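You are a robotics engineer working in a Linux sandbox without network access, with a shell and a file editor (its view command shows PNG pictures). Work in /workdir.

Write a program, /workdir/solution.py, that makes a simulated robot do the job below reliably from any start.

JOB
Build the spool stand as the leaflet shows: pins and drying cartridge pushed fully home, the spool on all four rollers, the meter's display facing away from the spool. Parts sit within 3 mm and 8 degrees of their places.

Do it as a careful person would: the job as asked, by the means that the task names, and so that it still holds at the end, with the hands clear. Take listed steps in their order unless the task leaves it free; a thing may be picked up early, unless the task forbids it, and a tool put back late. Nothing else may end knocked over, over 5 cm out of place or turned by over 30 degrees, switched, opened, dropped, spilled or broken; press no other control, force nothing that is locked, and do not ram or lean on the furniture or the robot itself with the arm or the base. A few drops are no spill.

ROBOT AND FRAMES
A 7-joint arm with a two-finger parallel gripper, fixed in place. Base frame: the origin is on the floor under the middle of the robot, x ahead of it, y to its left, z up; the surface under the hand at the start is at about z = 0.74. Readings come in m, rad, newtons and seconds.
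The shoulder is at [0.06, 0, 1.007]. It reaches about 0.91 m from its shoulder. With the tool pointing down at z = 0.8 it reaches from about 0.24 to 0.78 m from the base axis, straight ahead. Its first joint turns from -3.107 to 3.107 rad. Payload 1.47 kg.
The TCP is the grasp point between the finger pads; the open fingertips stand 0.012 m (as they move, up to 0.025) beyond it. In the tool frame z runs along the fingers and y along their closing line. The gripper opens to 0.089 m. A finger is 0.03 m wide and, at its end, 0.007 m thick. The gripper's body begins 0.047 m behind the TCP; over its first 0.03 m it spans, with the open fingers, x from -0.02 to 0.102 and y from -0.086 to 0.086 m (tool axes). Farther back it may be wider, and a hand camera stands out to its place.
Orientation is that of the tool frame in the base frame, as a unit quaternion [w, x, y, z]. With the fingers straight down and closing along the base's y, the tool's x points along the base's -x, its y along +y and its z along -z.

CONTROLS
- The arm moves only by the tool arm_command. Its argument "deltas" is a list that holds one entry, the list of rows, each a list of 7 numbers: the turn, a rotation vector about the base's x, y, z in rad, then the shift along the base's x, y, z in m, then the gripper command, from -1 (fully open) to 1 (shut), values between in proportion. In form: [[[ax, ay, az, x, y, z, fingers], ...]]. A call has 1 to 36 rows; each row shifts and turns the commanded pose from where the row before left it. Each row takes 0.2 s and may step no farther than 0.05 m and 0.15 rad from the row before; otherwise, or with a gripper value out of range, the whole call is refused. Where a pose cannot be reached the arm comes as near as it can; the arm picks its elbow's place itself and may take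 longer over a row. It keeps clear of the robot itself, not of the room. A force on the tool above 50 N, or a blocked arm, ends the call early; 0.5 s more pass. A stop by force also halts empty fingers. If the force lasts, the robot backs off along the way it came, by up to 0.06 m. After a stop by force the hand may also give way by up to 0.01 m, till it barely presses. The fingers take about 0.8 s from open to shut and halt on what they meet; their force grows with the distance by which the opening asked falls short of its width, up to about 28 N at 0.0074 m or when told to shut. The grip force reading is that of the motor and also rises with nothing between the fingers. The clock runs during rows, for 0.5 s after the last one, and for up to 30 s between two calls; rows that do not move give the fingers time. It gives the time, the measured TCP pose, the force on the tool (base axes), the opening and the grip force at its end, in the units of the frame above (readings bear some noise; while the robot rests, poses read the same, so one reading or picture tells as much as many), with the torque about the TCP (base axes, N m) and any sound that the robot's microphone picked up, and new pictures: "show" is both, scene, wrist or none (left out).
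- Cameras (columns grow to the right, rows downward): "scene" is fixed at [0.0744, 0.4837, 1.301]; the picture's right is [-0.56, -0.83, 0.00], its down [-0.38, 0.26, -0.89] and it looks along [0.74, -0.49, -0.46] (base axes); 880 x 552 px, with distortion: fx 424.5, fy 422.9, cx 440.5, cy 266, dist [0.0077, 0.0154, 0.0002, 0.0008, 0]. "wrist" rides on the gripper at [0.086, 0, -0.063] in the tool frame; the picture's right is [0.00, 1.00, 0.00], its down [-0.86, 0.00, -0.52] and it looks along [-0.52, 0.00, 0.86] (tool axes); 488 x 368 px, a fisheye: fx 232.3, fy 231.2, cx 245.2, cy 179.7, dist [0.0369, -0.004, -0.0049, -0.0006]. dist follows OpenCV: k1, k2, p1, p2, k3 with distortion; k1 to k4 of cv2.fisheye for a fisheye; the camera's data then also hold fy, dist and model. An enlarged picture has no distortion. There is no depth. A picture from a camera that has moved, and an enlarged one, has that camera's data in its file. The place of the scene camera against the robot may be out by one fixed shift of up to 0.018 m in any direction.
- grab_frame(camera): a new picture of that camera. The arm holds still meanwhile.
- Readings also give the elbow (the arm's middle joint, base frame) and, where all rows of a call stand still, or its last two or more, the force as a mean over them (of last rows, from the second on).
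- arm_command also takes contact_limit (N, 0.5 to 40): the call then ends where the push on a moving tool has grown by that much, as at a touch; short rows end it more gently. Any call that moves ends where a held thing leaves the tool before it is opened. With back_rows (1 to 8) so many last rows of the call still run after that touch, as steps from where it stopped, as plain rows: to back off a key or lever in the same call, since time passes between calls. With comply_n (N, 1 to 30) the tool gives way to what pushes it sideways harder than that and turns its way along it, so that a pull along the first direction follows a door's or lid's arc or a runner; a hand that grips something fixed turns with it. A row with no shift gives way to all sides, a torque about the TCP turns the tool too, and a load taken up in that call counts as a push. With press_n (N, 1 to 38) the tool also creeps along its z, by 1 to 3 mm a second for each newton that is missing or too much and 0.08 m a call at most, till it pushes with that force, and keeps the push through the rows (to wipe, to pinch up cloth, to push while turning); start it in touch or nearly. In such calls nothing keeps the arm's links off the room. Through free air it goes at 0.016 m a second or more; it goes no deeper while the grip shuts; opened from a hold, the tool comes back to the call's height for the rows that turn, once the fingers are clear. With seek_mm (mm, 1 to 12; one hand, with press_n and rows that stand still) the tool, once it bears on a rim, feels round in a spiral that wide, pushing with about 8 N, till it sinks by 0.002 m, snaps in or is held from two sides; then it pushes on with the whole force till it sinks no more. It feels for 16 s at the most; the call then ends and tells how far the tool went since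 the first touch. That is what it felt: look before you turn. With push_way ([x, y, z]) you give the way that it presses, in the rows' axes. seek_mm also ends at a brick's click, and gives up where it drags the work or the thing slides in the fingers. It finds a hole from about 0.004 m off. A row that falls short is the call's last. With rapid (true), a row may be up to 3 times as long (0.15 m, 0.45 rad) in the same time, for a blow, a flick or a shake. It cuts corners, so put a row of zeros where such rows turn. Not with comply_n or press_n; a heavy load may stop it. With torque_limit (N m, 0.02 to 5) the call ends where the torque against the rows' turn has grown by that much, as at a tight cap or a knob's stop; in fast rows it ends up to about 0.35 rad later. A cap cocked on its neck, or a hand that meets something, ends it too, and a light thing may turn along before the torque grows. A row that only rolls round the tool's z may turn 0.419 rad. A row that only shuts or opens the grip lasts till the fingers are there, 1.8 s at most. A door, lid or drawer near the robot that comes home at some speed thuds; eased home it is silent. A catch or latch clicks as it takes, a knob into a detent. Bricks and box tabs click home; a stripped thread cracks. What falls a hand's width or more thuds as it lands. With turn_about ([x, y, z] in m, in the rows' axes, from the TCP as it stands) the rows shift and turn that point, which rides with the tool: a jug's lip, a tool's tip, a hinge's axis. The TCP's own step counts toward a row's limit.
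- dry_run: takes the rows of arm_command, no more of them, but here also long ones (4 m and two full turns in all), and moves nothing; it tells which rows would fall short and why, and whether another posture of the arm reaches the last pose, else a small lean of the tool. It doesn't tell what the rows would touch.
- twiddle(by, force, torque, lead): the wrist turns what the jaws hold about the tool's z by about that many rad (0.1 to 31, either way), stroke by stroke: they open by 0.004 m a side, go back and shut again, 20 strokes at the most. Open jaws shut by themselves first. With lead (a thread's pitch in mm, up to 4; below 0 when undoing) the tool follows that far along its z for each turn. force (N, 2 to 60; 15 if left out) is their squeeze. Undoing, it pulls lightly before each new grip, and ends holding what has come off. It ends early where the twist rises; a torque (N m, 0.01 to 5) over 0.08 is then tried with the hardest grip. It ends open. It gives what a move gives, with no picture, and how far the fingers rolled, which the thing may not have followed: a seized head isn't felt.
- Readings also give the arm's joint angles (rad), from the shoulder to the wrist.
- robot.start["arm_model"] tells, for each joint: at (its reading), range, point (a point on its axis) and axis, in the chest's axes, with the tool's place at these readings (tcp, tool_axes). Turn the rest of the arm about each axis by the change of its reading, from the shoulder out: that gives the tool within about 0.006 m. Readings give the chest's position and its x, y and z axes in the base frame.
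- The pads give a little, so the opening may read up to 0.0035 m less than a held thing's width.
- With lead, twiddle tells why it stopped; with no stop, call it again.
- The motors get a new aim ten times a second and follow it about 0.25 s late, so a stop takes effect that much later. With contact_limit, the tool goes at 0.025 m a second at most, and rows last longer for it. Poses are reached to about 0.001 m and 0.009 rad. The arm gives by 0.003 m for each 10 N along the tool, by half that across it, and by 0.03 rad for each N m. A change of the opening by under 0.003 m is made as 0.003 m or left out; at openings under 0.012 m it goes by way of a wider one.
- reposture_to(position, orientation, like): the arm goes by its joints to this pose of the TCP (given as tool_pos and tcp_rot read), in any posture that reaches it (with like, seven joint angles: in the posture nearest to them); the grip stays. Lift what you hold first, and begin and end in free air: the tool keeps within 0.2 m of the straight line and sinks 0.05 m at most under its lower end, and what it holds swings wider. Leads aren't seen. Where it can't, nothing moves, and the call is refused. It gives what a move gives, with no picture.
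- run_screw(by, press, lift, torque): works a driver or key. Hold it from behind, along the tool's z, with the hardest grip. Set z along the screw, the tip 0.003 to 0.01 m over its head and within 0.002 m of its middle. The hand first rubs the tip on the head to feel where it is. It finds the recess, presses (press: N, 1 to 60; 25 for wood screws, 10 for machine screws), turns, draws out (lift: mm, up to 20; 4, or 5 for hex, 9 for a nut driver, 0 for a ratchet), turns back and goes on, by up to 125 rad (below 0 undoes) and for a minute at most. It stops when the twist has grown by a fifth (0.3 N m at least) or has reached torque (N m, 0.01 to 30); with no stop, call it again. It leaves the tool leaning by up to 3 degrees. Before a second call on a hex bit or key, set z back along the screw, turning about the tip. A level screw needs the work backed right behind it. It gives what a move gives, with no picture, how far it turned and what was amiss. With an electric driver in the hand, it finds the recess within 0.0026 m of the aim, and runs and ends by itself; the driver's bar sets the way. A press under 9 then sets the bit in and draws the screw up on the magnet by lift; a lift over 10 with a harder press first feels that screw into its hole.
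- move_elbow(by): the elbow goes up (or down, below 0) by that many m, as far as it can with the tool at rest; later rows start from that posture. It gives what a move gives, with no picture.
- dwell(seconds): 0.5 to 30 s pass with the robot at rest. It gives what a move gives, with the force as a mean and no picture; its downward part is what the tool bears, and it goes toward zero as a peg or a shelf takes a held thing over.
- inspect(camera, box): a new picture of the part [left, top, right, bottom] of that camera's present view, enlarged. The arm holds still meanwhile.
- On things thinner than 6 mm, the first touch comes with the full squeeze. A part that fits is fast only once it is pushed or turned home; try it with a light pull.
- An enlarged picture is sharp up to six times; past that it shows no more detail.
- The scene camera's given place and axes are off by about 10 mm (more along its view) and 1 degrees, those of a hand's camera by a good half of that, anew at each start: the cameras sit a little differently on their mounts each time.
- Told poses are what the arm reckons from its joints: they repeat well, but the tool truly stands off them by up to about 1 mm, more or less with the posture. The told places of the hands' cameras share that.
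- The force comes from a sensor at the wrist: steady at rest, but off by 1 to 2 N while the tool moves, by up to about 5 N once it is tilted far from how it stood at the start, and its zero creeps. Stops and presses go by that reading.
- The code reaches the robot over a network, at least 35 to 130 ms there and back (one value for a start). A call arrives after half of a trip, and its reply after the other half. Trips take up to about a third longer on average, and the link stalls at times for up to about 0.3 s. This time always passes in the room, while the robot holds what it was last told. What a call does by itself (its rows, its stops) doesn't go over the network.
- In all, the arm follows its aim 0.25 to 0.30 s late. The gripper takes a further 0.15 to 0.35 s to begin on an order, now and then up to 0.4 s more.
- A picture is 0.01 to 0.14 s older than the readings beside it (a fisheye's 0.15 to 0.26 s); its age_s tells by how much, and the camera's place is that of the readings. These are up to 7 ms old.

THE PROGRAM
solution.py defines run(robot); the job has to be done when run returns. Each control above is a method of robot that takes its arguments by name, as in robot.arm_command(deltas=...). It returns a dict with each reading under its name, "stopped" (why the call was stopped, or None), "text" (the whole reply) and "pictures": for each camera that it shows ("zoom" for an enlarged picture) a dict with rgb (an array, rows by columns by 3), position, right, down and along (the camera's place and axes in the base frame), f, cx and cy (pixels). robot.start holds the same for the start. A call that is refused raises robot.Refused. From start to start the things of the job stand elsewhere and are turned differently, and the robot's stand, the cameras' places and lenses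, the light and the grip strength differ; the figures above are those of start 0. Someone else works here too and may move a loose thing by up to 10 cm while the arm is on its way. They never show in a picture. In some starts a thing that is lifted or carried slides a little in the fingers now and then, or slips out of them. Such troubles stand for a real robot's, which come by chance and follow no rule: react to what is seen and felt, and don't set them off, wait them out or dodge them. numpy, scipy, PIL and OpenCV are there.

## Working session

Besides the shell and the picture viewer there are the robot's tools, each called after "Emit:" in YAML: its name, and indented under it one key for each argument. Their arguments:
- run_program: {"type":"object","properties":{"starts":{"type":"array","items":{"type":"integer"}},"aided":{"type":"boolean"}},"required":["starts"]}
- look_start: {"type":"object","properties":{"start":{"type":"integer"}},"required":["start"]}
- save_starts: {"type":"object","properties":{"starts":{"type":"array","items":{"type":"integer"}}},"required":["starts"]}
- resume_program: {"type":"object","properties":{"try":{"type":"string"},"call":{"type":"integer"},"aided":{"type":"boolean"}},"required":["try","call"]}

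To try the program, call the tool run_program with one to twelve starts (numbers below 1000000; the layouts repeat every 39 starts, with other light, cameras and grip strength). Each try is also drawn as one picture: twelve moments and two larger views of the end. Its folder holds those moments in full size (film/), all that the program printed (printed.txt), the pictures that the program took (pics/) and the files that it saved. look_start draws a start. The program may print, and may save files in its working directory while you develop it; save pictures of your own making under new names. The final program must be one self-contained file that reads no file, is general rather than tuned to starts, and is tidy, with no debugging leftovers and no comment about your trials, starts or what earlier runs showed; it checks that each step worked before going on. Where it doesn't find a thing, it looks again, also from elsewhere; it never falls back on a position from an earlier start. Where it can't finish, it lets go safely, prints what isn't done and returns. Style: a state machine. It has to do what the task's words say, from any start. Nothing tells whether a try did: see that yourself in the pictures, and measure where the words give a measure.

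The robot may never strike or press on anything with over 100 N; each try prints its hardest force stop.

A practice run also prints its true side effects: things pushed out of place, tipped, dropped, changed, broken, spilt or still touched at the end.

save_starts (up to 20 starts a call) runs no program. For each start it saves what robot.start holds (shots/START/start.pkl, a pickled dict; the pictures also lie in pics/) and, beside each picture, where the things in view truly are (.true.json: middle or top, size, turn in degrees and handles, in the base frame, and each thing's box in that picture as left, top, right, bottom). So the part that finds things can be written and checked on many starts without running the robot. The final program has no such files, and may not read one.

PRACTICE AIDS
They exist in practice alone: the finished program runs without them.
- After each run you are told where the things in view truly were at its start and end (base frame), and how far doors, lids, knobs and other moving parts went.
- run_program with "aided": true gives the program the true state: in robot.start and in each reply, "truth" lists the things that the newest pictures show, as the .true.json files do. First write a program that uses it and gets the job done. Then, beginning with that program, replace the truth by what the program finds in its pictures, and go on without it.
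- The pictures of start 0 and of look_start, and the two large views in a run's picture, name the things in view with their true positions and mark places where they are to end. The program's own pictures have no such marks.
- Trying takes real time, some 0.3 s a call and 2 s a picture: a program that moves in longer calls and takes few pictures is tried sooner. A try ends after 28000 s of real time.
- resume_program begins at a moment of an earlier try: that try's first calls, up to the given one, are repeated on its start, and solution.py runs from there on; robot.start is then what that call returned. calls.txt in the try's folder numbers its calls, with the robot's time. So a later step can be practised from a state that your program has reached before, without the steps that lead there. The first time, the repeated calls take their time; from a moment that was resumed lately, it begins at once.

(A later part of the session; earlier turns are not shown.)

```bash
cd /workdir; cat src/f_world.py
```

```text
# ---------------------------------------------------------------- the work place and ways through it

FAR = 0.02
STAND_OFF = 0.05
HOVER = 0.012
REGRASP = 20
TILT = 0.6


class Thing:
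    """A loose part: it lies in one of its usual ways (settled), perhaps in its holder, or anyhow."""

    def __init__(self, kind, T, settled=False, stored=False):
        self.kind, self.T, self.settled, self.stored = kind, T, settled, stored
        self.front_known = True

    def holder(self):
        return [(self.kind.holder, level(self.T[:3, 3], heading(self.T[:3, 0])))] if self.stored else []


def backed(T, distance):
    """A tool pose drawn back along the fingers."""
    return moved(T, -distance * T[:3, 2])


def lean_cost(T):
    lean = angle(T[:3, 2], -Z)
    return (lean / 0.55) ** 2 if lean < 1.2 else math.inf


def gap_between(shape, T, solids):
    """The least distance, up to FAR, from a shape to the table and to some solids."""
    least = min(FAR, apply(T, shape.hull)[:, 2].min() - TABLE)
    for other, place in solids:
        there = inv(place) @ T
        if least > 0 and norm(apply(there, shape.middle) - other.middle) < shape.radius + other.radius + FAR:
            for a, b, b_in_a in ((other, shape, there), (shape, other, inv(there))):
                points = apply(b_in_a, b.sparse)
                points = points[((points > a.hull.min(0) - FAR) & (points < a.hull.max(0) + FAR)).all(1)]
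                least = a.gaps(points, FAR).min(initial=least) if len(points) else least
    return least


def standing_cost(kind, grip):
    """The cost of setting a part upright on the bare table with a grip."""
    T = pose(kind.rests[0].rotation, Z * (TABLE + kind.rests[0].height * MM)) @ grip.T
    return lean_cost(T) if min(gap_between(shape, T, []) for shape in hand_shapes(40)) > MM else math.inf


class Relief:
    """A height map of the table and some solids, all grown by a margin."""
    CELL = 0.003
    STEPS = np.arange(-1.2, 1.2, CELL) + CELL / 2

    def __init__(self, solids, margin):
        self.heights = np.full((len(self.STEPS),) * 2, TABLE + margin)
        for shape, T in solids:
            for corners, planes in zip(shape.corners, shape.planes):
                corners, (a, b, c, d) = apply(T, corners), (planes @ inv(T)).T
                xs, ys = map(slice, self.cells(corners.min(0) - margin), self.cells(corners.max(0) + margin) + 1)
                c = np.where(abs(c) < 1e-6, 1e-6, c)
                z = (margin - d - self.STEPS[xs, None, None] * a - self.STEPS[ys, None] * b) / c
                top, bottom = z[..., c > 0].min(-1), z[..., c < 0].max(-1)
                self.heights[xs, ys] = np.maximum(self.heights[xs, ys], np.where(top > bottom, top, 0))

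    def cells(self, points):
        return np.clip(np.round((points[..., :2] - self.STEPS[0]) / self.CELL), 0, len(self.STEPS) - 1).astype(int)

    def under(self, points):
        cells = self.cells(points)
        return self.heights[cells[..., 0], cells[..., 1]]


class World:
    """Where things are believed to be, and where the hand can go among them."""

    def __init__(self, chain):
        self.chain = chain
        self.base = self.leaflet = self.table = None
        self.loose, self.empty_holders, self.bare_spots = [], [], []
        self.seated = {}

    def built(self, without=None):
        """The base and the parts on it, as shapes with their poses."""
        parts = [(step.kind.shape, self.base @ self.seated[step.name]) for step in STEPS
                 if step.name in self.seated and step is not without]
        return [] if self.base is None else [(BASE, self.base)] + parts

    def around(self):
        """All else on the table, as shapes with their poses."""
        leaflet = [] if self.leaflet is None else [(LEAFLET, self.leaflet)]
        holders = [holder for thing in self.loose for holder in thing.holder()] + self.empty_holders
        return leaflet + holders + [(thing.kind.shape, thing.T) for thing in self.loose]

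    def solids(self):
        return self.built() + self.around()

    def partly_in(self, step, T):
        """Whether a part at T has entered the seat of a step."""
        goal = self.goal(step)
        way, offset = goal[:3, 0] if step.kind.pushed else -Z, (goal - T)[:3, 3]
        return norm(np.cross(offset, way)) < 0.003 and offset @ way < step.kind.entry - 0.003

    def floors(self, point):
        """The heights of what a part near a point may be lying on."""
        on_base = bool((abs(apply(inv(self.base), point)[:2]) < [0.07, 0.11]).all())
        on_holder = any(norm((T[:3, 3] - point)[:2]) < 0.09 for _, T in self.empty_holders)
        return TABLE + np.array([0] + [PLATE_Z] * on_base + [HOLDER_PLATE] * on_holder) * MM

    def inland(self, point):
        """How far a point lies inside the table's edge."""
        return cv2.pointPolygonTest(self.table, (float(point[0]), float(point[1])), True)

    def unlikely(self, kind, point):
        """Whether a patch of a kind's colour may well be the table's edge, or a shadow on another part's holder."""
        spot = [(*point[:2], TABLE + 0.002)]
        return self.inland(point) < 0.015 or not kind.holder and any(
            shape.gaps(apply(inv(T), spot), FAR)[0] < 0.008 for shape, T in self.around())

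    def goal(self, step):
        """Where a step's part belongs; the cartridge goes by where the spool really sits."""
        if step.kind is CARTRIDGE and "spool" in self.seated:
            return self.base @ self.seated["spool"] @ inv(STEPS[-2].seat) @ step.seat
        return self.base @ step.seat

    def hides(self, point, eye):
        """Whether something tall stands in or near a line of sight."""
        return any(shape.crosses(apply(inv(T), [point]), apply(inv(T), eye), 0.3, 0.015)[0]
                   for shape, T in self.solids() if shape in (LEAFLET, SPOOL.shape, GUIDE.shape))

    def gaps(self, T, opening, solids):
        hand = hand_shapes(round(opening / MM))
        return gap_between(hand.fingers, T, solids), gap_between(hand.bulk, T, solids)

    def clearance(self, T, opening, load):
        """The least gap that the hand leaves at a pose, with a load (a shape and its pose in the hand) if given."""
        solids = self.solids()
        return min(*self.gaps(T, opening, solids), gap_between(load[0], T @ load[1], solids) if load else FAR)

    def strain(self, T, opening, back):
        """The cost of working at a tool pose that is come to from a little way back; infinite if it can't be."""
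        if apply(T, hand_shapes(round(opening / MM)).fingers.hull)[:, 2].min() < TABLE + 0.5 * MM:
            return math.inf
        postures = [self.chain.solve(there, spare=0.05) for there in (moved(T, back + Z * 0.03), moved(T, back), T)]
        if any(joints is None for joints in postures):
            return math.inf
        solids = self.solids()
        fingers, bulk = np.min([self.gaps(moved(T, back * t), opening, solids) for t in (0, 0.5, 1)], axis=0)
        if fingers < 0.3 * MM or bulk < 1.5 * MM:
            return math.inf
        twisted, stretched = (postures[-1][6] / 3) ** 4, max(0, 1.0 - postures[-1][3])
        tight = fingers < 0.8 * MM or bulk < 3 * MM or not all(self.chain.has_spare(j, 0.17) for j in postures)
        blind = self.hides(apply(T, Z * 0.025), apply(T, MOUNT[:3, 3]))
        return 0.3 * twisted + 0.5 * stretched + 0.6 * (1 - bulk / FAR) ** 2 + 0.6 * blind + 4 * tight

    def cheapest(self, poses, opening, back=lambda T: -STAND_OFF * T[:3, 2], limit=math.inf):
        """Of some tool poses, the best one to work at and its cost; no pose if all cost more than the limit."""
        best = None
        for T in sorted(poses, key=lean_cost):
            if lean_cost(T) >= limit:
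                break
            cost = lean_cost(T) + self.strain(T, opening, back(T))
            if cost < limit:
                best, limit = T, cost
        return best, (math.inf if best is None else limit)

    def placing(self, kind, goal, held, opening, limit=math.inf):
        """The best tool pose that brings a part, held so in the hand, to a goal."""
        way = goal[:3, 0] if kind.pushed else -Z
        return self.cheapest([goal @ twin @ inv(held) for twin in kind.twins], opening,
                             lambda T: -way * (kind.entry + HOVER), limit)

    def grasping(self, thing, goal):
        """The best grip that takes a part, its tool pose, and the cost.

        The cost counts a REGRASP if the grip can't go on to the goal, and two if it can't even set the part upright.
        """
        kind, best, limit = thing.kind, (None, None), math.inf
        upright = kind.like(thing.T, level((0, 0, 0), heading(thing.T[:3, 0])))
        for grip in kind.grips:
            poses = [upright @ twin @ grip.T for twin in kind.twins]
            T, cost = self.cheapest(poses, grip.opening, limit=limit - grip.cost)
            if T is not None:
                cost += grip.cost
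                placing = self.placing(kind, goal, inv(grip.T), grip.opening, limit - cost)[1]
                cost += min(placing, REGRASP + min(standing_cost(kind, grip), REGRASP))
                if cost < limit:
                    best, limit = (grip, T), cost
        return *best, limit

    def squeezing(self, step, short):
        """The best tool pose to squeeze home a part that is so short of its seat, the cost, and the opening to come with."""
        goal, squeezes = self.goal(step), step.kind.squeezes
        opening = min(WIDEST, squeezes[0].width + short + 0.007)
        return *self.cheapest([moved(goal @ grip.T, -goal[:3, 0] * short / 2) for grip in squeezes], opening), opening

    def shifted(self, shift):
        """A copy in which the base stands somewhere else."""
        trial = copy.copy(self)
        trial.base, trial.seated = moved(self.base, shift), dict(self.seated)
        return trial

    def hardship(self, shift):
        """The mean cost of the work still to do on the base, if it were shifted so, give or take a little."""
        total = 0.0
        for error in (X, Y, -X, -Y):
            trial = self.shifted(shift + 0.007 * error)
            for step in (step for step in STEPS if step.name not in self.seated):
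                kind, least = step.kind, REGRASP
                taken = [thing for thing in trial.loose if thing.kind is kind]
                trial.loose = [thing for thing in trial.loose if thing not in taken]
                trial.empty_holders = trial.empty_holders + [holder for thing in taken for holder in thing.holder()]
                for grip in kind.grips[:12]:
                    cost = trial.placing(kind, trial.goal(step), inv(grip.T), grip.opening, least - grip.cost)[1]
                    least = min(least, cost + grip.cost)
                total += least + (min(trial.squeezing(step, 0.002)[1], 5) if kind.pushed else 0)
                trial.seated[step.name] = step.seat
        return total / 4

    def drawing(self):
        """A short slide for the base and the grip for it, if it stands barely within reach or too near to something."""
        best, least, others = None, self.hardship(np.zeros(3)) - 1.5, self.around()
        relief, inland = Relief(others, 0.008), min(0.13, self.inland(self.base[:3, 3]))
        holds = GUIDED_GRIPS if "guide" in self.seated else BASE_GRIPS
        for length, yaw in itertools.product((0.03, 0.045, 0.015), np.radians([0, -40, 40, -80, 80, -130, 130, 180])):
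            shift = turn(Z * yaw) @ outward(self.base[:3, 3]) * -length
            trial = self.shifted(shift)
            free = (relief.under(apply(trial.base, BASE.sparse)).max() < TABLE + 0.009
                    and gap_between(BASE, moved(self.base, shift / 2), others) > MM
                    and self.inland(trial.base[:3, 3]) > inland)
            if least > 3.5 and free and (cost := self.hardship(shift)) < least:
                costs = [grip.cost + max(world.cheapest([world.base @ grip.T], grip.opening)[1] for world in (self, trial))
                         for grip in holds]
                if min(costs) < math.inf:
                    best, least = (shift, holds[np.argmin(costs)]), cost
        return best

    def layings(self, kind, held, opening):
        """Ways to lay a held part on bare table: the part as it would lie, and the tool's pose.

        A pin may be let go with its tip raised, as it then sinks down by itself.
        """
        handy = outward(self.base[:3, 3]) * 0.45
        spots = [spot for spot in self.bare_spots if norm(spot[:2]) > 0.33 and self.inland(spot) > 0.09
                 and all(norm((spot - thing.T[:3, 3])[:2]) > 0.05 + thing.kind.shape.radius for thing in self.loose)]
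        flips = [turn(Z * flip) for flip in ((0, math.pi) if kind is METER else (0,))]
        ways = [(rest, flip, 0) for rest in kind.rests for flip in flips]
        ways += [(kind.rests[1], UPRIGHT, 0.85)] if kind is PIN else []
        for spot in sorted(spots, key=lambda spot: norm((spot - handy)[:2]))[:24:4]:
            for (rest, flip, raised), yaw in itertools.product(ways, np.radians(np.arange(0, 360, 45))):
                there = level(spot + Z * rest.height * MM, yaw) @ pose(rest.rotation @ flip)
                goal = there @ pose(turn(Y * -raised))
                goal = moved(goal, Z * (TABLE + 0.003 - apply(goal, kind.shape.hull)[:, 2].min()))
                T = self.cheapest([goal @ twin @ inv(held) for twin in kind.twins], opening)[0]
                if T is not None and gap_between(kind.shape, moved(goal, Z * FAR), self.solids()) > 0.01:
                    yield Thing(kind, there, True), T

    def turning(self, start, goal, roll):
        """The tool's turn to a goal, from the last joint's angle roll: about the upright, and in its own axes."""
        joints = self.chain.solve(goal, spare=0)
        spin = wrap(self.chain.bearing(goal[:3, 3]) - self.chain.bearing(start[:3, 3])) - (joints[6] - roll)
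        D = goal[:3, :3] @ start[:3, :3].T
        spin += wrap(math.atan2(D[1, 0] - D[0, 1], D[0, 0] + D[1, 1]) - spin)
        return spin, turn_of(start[:3, :3].T @ turn(-Z * spin) @ goal[:3, :3])

    def route(self, start, goal, opening, load, roll):
        """Poses that lead up, across and down to a goal, as low as is clear."""
        spin, rest = self.turning(start, goal, roll)

        def clear(T, margin, laden):
            return self.clearance(T, opening, laden and load) > margin

        def pull(T):
            """How far a pose has to be drawn towards the robot to be well within reach."""
            return next((by for by in np.arange(0, 0.24, 0.02)
                         if self.chain.solve(moved(T, (0.01 - by) * outward(T[:3, 3])), spare=0) is not None), 0.06)

        lowest = max(start[2, 3], goal[2, 3])
        for height in np.arange(lowest, max(lowest, 1.12) + 0.01, 0.025):
            a, b = np.r_[start[:2, 3], height], np.r_[goal[:2, 3], height]
            count = 2 + int(max(norm(b - a) / 0.035, (abs(spin) + norm(rest)) / 0.135))
            across = []
            for t in np.linspace(0, 1, count):
                place = a + t * (b - a)
                place[:2] *= max(1.0, min(0.32, norm(a[:2]), norm(b[:2])) / norm(place[:2]))
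                across.append(pose(turn(Z * spin * t) @ start[:3, :3] @ turn(rest * t), place))
            pulls = (np.array([pull(T) for T in across]) - 0.02 * abs(np.subtract.outer(*[range(count)] * 2))).max(1)
            across = [moved(T, -by * outward(T[:3, 3])) for T, by in zip(across, pulls)]
            if (all(self.chain.solve(T, spare=0) is not None and clear(T, 0.015, True) for T in across)
                    and all(clear(T, 0, norm((T - start)[:2, 3]) > MM) for T in between(start, across[0], 0.02))
                    and all(clear(T, 0, True) for T in between(across[-1], goal, 0.02))):
                return across + [goal]
        return None

    def detour(self, start, goal, opening, load):
        """Poses that lead to a goal by any free way, found by growing branches from both ends to random poses."""
        lifted = between(start, moved(start, Z * 0.03), 0.015)
        margin = np.clip(min(self.clearance(T, opening, load) for T in (lifted[-1], goal)) - MM, 2 * MM, 0.01)
        trees, random = ([lifted], [[goal]]), np.random.default_rng(0)

        def free(T):
            return self.chain.solve(T, spare=0.05) is not None and self.clearance(T, opening, load) > margin

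        def grow(tree, target):
            path = min(tree, key=lambda path: np.dot(apart(path[-1], target), [1, 0.1]))
            tree.append(path + list(itertools.takewhile(free, between(path[-1], target, 0.015))))
            return tree[-1][-1]

        for n in range(200):
            place = (start + random.random() * (goal - start))[:3, 3] + random.normal([0, 0, 0.08], 0.07)
            lean = turn(unit(np.cross(place, Z)) * random.uniform(0, 0.6))
            end = grow(trees[n % 2], pose(lean @ hand_down(random.uniform(-math.pi, math.pi)), place))
            if max(apart(grow(trees[1 - n % 2], end), end)) < MM:
                return trees[0][-1] + trees[1][-1][::-1]
        return None

    def low_route(self, start, goal, opening, load, roll):
        """Poses that carry a load just over the table, round or over what is in the way, so that it can't fall far.

        A roller is tilted on the way where the arm allows it: if it fell, it would topple rather than roll off.
        """
        relief, (spin, rest) = Relief(self.solids(), 0.005 + 0.2 * load[0].radius), self.turning(start, goal, roll)
        hand, way = hand_shapes(round(opening / MM)), (goal - start)[:3, 3]
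        shares = np.linspace(0, 1, 24 + int(max(norm(way) / 0.005, (abs(spin) + norm(rest)) / 0.05)))
        body, ways = np.vstack([hand.fingers.sparse, hand.bulk.sparse, apply(load[1], load[0].sparse)]), []

        def rotation(t, tilt):
            return turn(Z * spin * t) @ start[:3, :3] @ turn(rest * t) @ turn(Y * tilt * min(1, 8 * t, 8 - 8 * t))

        for tilt in (0, TILT, -TILT) if load[0] is ROLLER.shape else (0,):
            rotations = np.array([rotation(t, tilt) for t in shares])
            turned = np.array([norm(turn_of(b @ a.T)) for a, b in zip(rotations, rotations[1:])])
            points = body @ rotations.transpose(0, 2, 1)
            for bow, skew in [(0, 1), *itertools.product(norm(way) * np.linspace(-0.6, 0.6, 10), (0.6, 1, 1.7))]:
                places = start[:3, 3] + np.outer(shares, way)
                places += np.outer(bow * np.sin(math.pi * shares ** skew), unit(np.cross(Z, way)))
                least = (relief.under(points + places[:, None]) - points[..., 2]).max(1) + 0.003
                least[[0, -1]] = np.maximum(least[[0, -1]], places[[0, -1], 2])
                run = np.r_[0, np.cumsum(np.maximum(norm(np.diff(places[:, :2], axis=0), axis=1), 0.05 * turned))]
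                places[:, 2] = (least - 1.5 * abs(run[:, None] - run)).max(1)
                rows = np.maximum(norm(np.diff(places, axis=0), axis=1) / 0.018, turned / 0.13)
                falls = places[:, 2] + points[..., 2].min(1) - TABLE
                brink = np.exp([-max(0, self.inland(place)) / 0.05 for place in places])
                risk = (3 * falls + brink) * (0.4 if tilt else 1)
                ways.append((rows @ risk[1:], tilt, places, np.r_[0, np.cumsum(rows)]))
        for _, tilt, places, rows in sorted(ways, key=lambda way: way[0]):
            picks = np.interp(np.linspace(0, rows[-1], 2 + int(rows[-1])), rows, shares)
            path = [pose(rotation(t, tilt), [np.interp(t, shares, c) for c in places.T]) for t in picks]
            if all(self.chain.solve(T, spare=0.2 if tilt else 0.03) is not None for T in path[1:-1]):
                return between(start, path[0], 0.008) + path + [goal]
        return None
```

```bash
cd /workdir; cat src/g_eyes.py; cat build.py
```

```text
# ---------------------------------------------------------------- looking

FAIR_FIT, GOOD_FIT, SURE_FIT = 0.7, 0.85, 1.2
CELL = 0.01
GRID = np.stack(np.meshgrid(*[np.arange(-110, 110) * CELL] * 2, [TABLE]), -1)[:, :, 0]


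class Eyes:
    """Takes pictures with the hand's camera."""

    def __init__(self, arm):
        self.arm = arm
        picture = arm.robot.start["pictures"]["wrist"]
        self.lens = Lens(picture)
        self.gain = table_gain(picture["rgb"], np.ones(3, np.float32))
        self.mount_error = np.eye(4)

    def view(self, picture):
        """The colour cast is taken from wide pictures only, as glare pales the table in close ones."""
        gain = table_gain(picture["rgb"], self.gain)
        self.gain = gain if picture.get("model") == "fisheye" else self.gain * gain[1] / self.gain[1]
        return View(picture, self.gain, self.mount_error, self.arm.reading)

    def frame(self):
        return self.view(self.arm.robot.grab_frame(camera="wrist")["pictures"]["wrist"])

    def zoom(self, point, radius):
        there = apply(inv(self.arm.tool @ MOUNT @ self.mount_error), point)
        half = np.clip(self.lens.focal[0] * math.atan(radius / norm(there)), 24, self.lens.size[1] / 2 - 1)
        middle = np.clip(self.lens.project(there), half, self.lens.size - half)
        window = [int(v) for v in (*(middle - half), *(middle + half))]
        return self.view(self.arm.robot.inspect(camera="wrist", box=window)["pictures"]["zoom"])

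    def calibrate(self, views, base):
        """Finds how the camera sits on its mount from views of the base, which lies flat; gives the base's pose."""
        def misses(x):
            each = [change(told @ twist(x[:6]) @ there, level((*x[6:8], TABLE), x[8])) for told, there in seen]
            return np.r_[np.ravel(each / np.repeat([0.0005, 0.003], 3)), x[:6] / np.repeat([0.008, 0.015], 3)]

        for reach, depths in ((0.03, np.arange(-8, 9) * 0.004), (0.006, [0])):
            guesses = [[moved(T, view.camera[:3, 2] * depth) for T in fan(base, 1.5, 1.5) for depth in depths] for view in views]
            fits = [best_fit([view], BASE, poses, spread(20, 3), reach, keep=4) for view, poses in zip(views, guesses)]
            seen = [(view.told, inv(view.camera) @ fit.T) for view, fit in zip(views, fits) if fit.score > GOOD_FIT]
            if len(seen) < 3:
                return None
            x = least_squares(misses, np.r_[np.zeros(6), base[:2, 3], heading(base[:3, 0])], loss="soft_l1").x
            self.mount_error, base = twist(x[:6]), level((*x[6:8], TABLE), x[8])
            for view in views:
                view.mount(self.mount_error)
        return base if abs(misses(x)).max() < 6 else None


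def viewpoint(point, yaw, tilt, distance):
    """The tool pose that aims the camera at a point from the side of yaw, the fingers tilted away from the robot."""
    rotation = turn(unit(np.cross(point, Z)) * tilt) @ hand_down(yaw)
    return pose(rotation, point - rotation @ (MOUNT[:3, 3] + distance * MOUNT[:3, 2]))


def facing(eye, T):
    """How squarely an eye sees the front or the back of the meter at T."""
    return abs(unit(apply(inv(T), eye))[1])


def settle_display(views, meter):
    """Turns the meter's pose round if its light display is on the other face; tells whether that can be seen."""
    view = max(views, key=lambda view: facing(view.eye, meter.T))
    side = np.sign(apply(inv(meter.T), view.eye)[1])
    face = np.array([(x, 7 * side, z) for x in range(-13, 14) for z in range(-5, 14)]) * MM
    dark, light = np.percentile(sample(view.rgb, view.project(apply(meter.T, face))[None]).mean(2), [20, 75])
    if (light > 1.65 * dark) != (side < 0):
        meter.T = meter.T @ level((0, 0, 0), math.pi)
    return facing(view.eye, meter.T) > 0.35


def blobs(view, tones, height):
    """Patches of some colours: where each would be at a height over the table, and its area in square mm."""
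    mask = (np.max([view.tone(tone) for tone in tones], axis=0) > 0.5).astype(np.uint8)
    if len(tones) > 1:
        mask = cv2.morphologyEx(mask, cv2.MORPH_CLOSE, np.ones((3, 3), np.uint8))
    _, _, stats, middles = cv2.connectedComponentsWithStats(mask)
    found = []
    for pixels, middle in zip(stats[1:, cv2.CC_STAT_AREA], middles[1:]):
        if pixels >= 8:
            point = view.on_level(middle, TABLE + height * MM)
            if norm(point[:2]) < 1.1:
                found.append((point, pixels / (view.scale(point) * MM) ** 2))
    return found


def chart(views):
    """A plan of the table's level: how much each cell has the table's colour, over the views that show it."""
    points = GRID.reshape(-1, 3)
    shown = np.array([view.shows(points) for view in views])
    shares = [sample(view.tone(MAT), view.project(GRID)).ravel() for view in views]
    return ((shown * shares).sum(0) / np.maximum(shown.sum(0), 1)).reshape(GRID.shape[:2]).astype(np.float32)


def map_table(plan):
    """The table top's outline, and spots with nothing near them."""
    top = cv2.morphologyEx((plan > 0.5).astype(np.uint8), cv2.MORPH_OPEN, np.ones((3, 3), np.uint8))
    _, labels, stats, _ = cv2.connectedComponentsWithStats(top)
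    top = labels == 1 + stats[1:, cv2.CC_STAT_AREA].argmax()
    bare = cv2.distanceTransform(top.astype(np.uint8), cv2.DIST_L2, 3) * CELL > 0.06
    return cv2.convexHull(GRID[top][:, :2].astype(np.float32)), list(GRID[::3, ::3][bare[::3, ::3]])


def find_leaflet(plan):
    """The middle of the leaflet's lower edge: the table shows before it and to both sides, but not behind it."""
    edge = GRID[(cv2.dilate(plan, np.ones((3, 3))) > 0.7) & (cv2.erode(plan, np.ones((3, 3))) < 0.5)]
    along = np.linspace(-0.2, 0.2, 21)
    marks = [(1, [(x, -0.012) for x in along]), (-1, [(x, 0.012) for x in along]),
             (-1, [(x, y) for x in along[2:-2:2] for y in (0.04, 0.08, 0.12)]),
             *((0.5, [(side * x, y) for x in (0.235, 0.255) for y in (0.015, 0.025)]) for side in (-1, 1))]
    best, leaflet = 1.2, None
    for yaw in np.radians(np.arange(0, 360, 2)):
        R = turn(Z * yaw)
        spots = edge[edge @ R[:, 1] > 0.6 * norm(edge[:, :2], axis=1)]
        if len(spots):
            cells = (spots - GRID[0, 0])[:, None, :2] / CELL
            score = sum(weight * sample(plan, cells + np.array(offsets) @ R[:2, :2].T / CELL).mean(1)
                        for weight, offsets in marks)
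            if score.max() > best:
                best, leaflet = score.max(), pose(R, spots[score.argmax()])
    return leaflet


def flat(T):
    return level((*T[:2, 3], TABLE), heading(T[:3, 0]))


def find_base(views, others):
    patches = [(area, point, view) for view in views for point, area in blobs(view, [BLUE], 15) if area > 8000]
    if not patches:
        return None
    _, point, view = max(patches, key=lambda patch: patch[0])
    guesses = fan(level((*point[:2], TABLE)), 180, 6)
    fit = best_fit([view], BASE, guesses, spread([30, 30, 4], [0.5, 0.5, 5]), 0.04, others, keep=6)
    return flat(fit.T) if fit.score > 0.6 else None


def doubt(kind, T, shift, turns, axes=np.eye(3)):
    """The covariance of a part's pose; a round part is not let roll, as that can't be seen."""
    covariance = spread(shift, turns, axes)
    if kind.is_round:
        keep = np.eye(6)
        keep[3:, 3:] -= 0.999 * np.outer(T[:3, 0], T[:3, 0])
        covariance = keep @ covariance @ keep
    return covariance


def refit(views, thing, others, reach):
    """Fits a loose part anew near where it is believed to be."""
    slack = ([8, 8, 0.5], [0.1, 0.1, 6]) if thing.settled else ([8, 8, 6], [8, 8, 8])
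    return best_fit(views, thing.kind.shape, fan(thing.T, 8, 4), doubt(thing.kind, thing.T, *slack), reach,
                    others + thing.holder())


def tumble(views, kind, place, others):
    """Fits a part that leans on something, by trying it turned every way."""
    poses = [pose(R, place) for R in Rotation.random(300 if kind.is_round else 1500, random_state=0).as_matrix()]
    fits = [Fit(views, kind.shape, T, doubt(kind, T, 8, 8), others).slide(0.008) for T in poses]
    fits.sort(key=lambda fit: -fit.match)
    return [Thing(kind, fit.polish([3]).T) for fit in fits[:8]]


def identify(views, kind, point, floors, others):
    """The part near a point, in whichever way it rests on one of some levels; None if it isn't there."""
    ways = [(rest, floor) for floor in floors for rest in kind.rests] + [(kind.stored, TABLE)] * bool(kind.holder)
    guesses = []
    for rest, floor in ways:
        place = views[0].on_level(views[0].project(point), floor + rest.height * MM)
        poses = [pose(turn(Z * yaw) @ rest.rotation, place) for yaw in np.radians(np.arange(0, rest.period, 12))]
        fits = [Fit(views, kind.shape, T, doubt(kind, T, [20, 20, 0.5], [1, 1, 10]), others) for T in poses]
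        fits.sort(key=lambda fit: -fit.slide(0.012 + 0.35 * kind.shape.radius).match)
        guesses += [Thing(kind, fit.T, True, rest is kind.stored and bool(kind.holder)) for fit in fits[:2]]

    def rank(pair):
        sunk = apply(pair[0].T, kind.shape.hull)[:, 2].min() < TABLE - 0.003
        return sunk - pair[0].score - 0.1 * pair[1].settled

    def refits(things, reach):
        return [(refit(views, thing, others, reach), thing) for thing in things]

    found = sorted(refits(guesses, 0.005), key=rank)
    if found[0][0].score < SURE_FIT:
        found = sorted(found + refits([Thing(kind, fit.T) for fit, _ in found[:4]], 0.016), key=rank)
    if len(views) > 1 and found[0][0].sharp < 0.62 and found[0][0].colour > 0.5:
        found = sorted(found + refits(tumble(views, kind, found[0][0].T[:3, 3], others), 0.003), key=rank)
    fit, thing = found[0]
    thing.T = fit.T
    if kind.holder and not thing.settled:
        thing.stored = abs(fit.T[2, 3] - TABLE - kind.stored.height * MM) < 0.005 and abs(fit.T[2, 0]) < 0.1
    return thing if fit.score > GOOD_FIT else None


import glob,sys
src=''.join(open(f).read() for f in sorted(glob.glob('/workdir/src/*.py'))).rstrip()+'\n'
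open('/workdir/dev/core.py','w').write(src)
a=sys.argv[1:]
if a and a[0]=='final': open('/workdir/solution.py','w').write(src)
if a and a[0]=='dev':   # build.py dev [step names to skip ...] [file.py to append]
    src+=open('/workdir/dev/trace.py').read()+f"SKIP={[x for x in a[1:] if not x.endswith('.py')]!r}\n"+''.join(open(x).read() for x in a[1:] if x.endswith('.py'))
    open('/workdir/solution.py','w').write(src)
```

```bash
cd /workdir; python3 build.py dev; cd dev; time python3 plan_all.py "range(39)" 0 2>&1 | tail -45 | cut -c1-200
```

```text
8 . . . . . . . . 2.0 . . . 11s
19 . . . . . . . . . 8.1 . . 15s
20 . . . . . . 3.7 . . . . . 25s
36 . . . . . . . . . 25.6 . 2.3 10s
37 . . . . . . . . . 22.3 . . 12s
real	3m57.847s
user	7m41.384s
sys	0m2.558s
```

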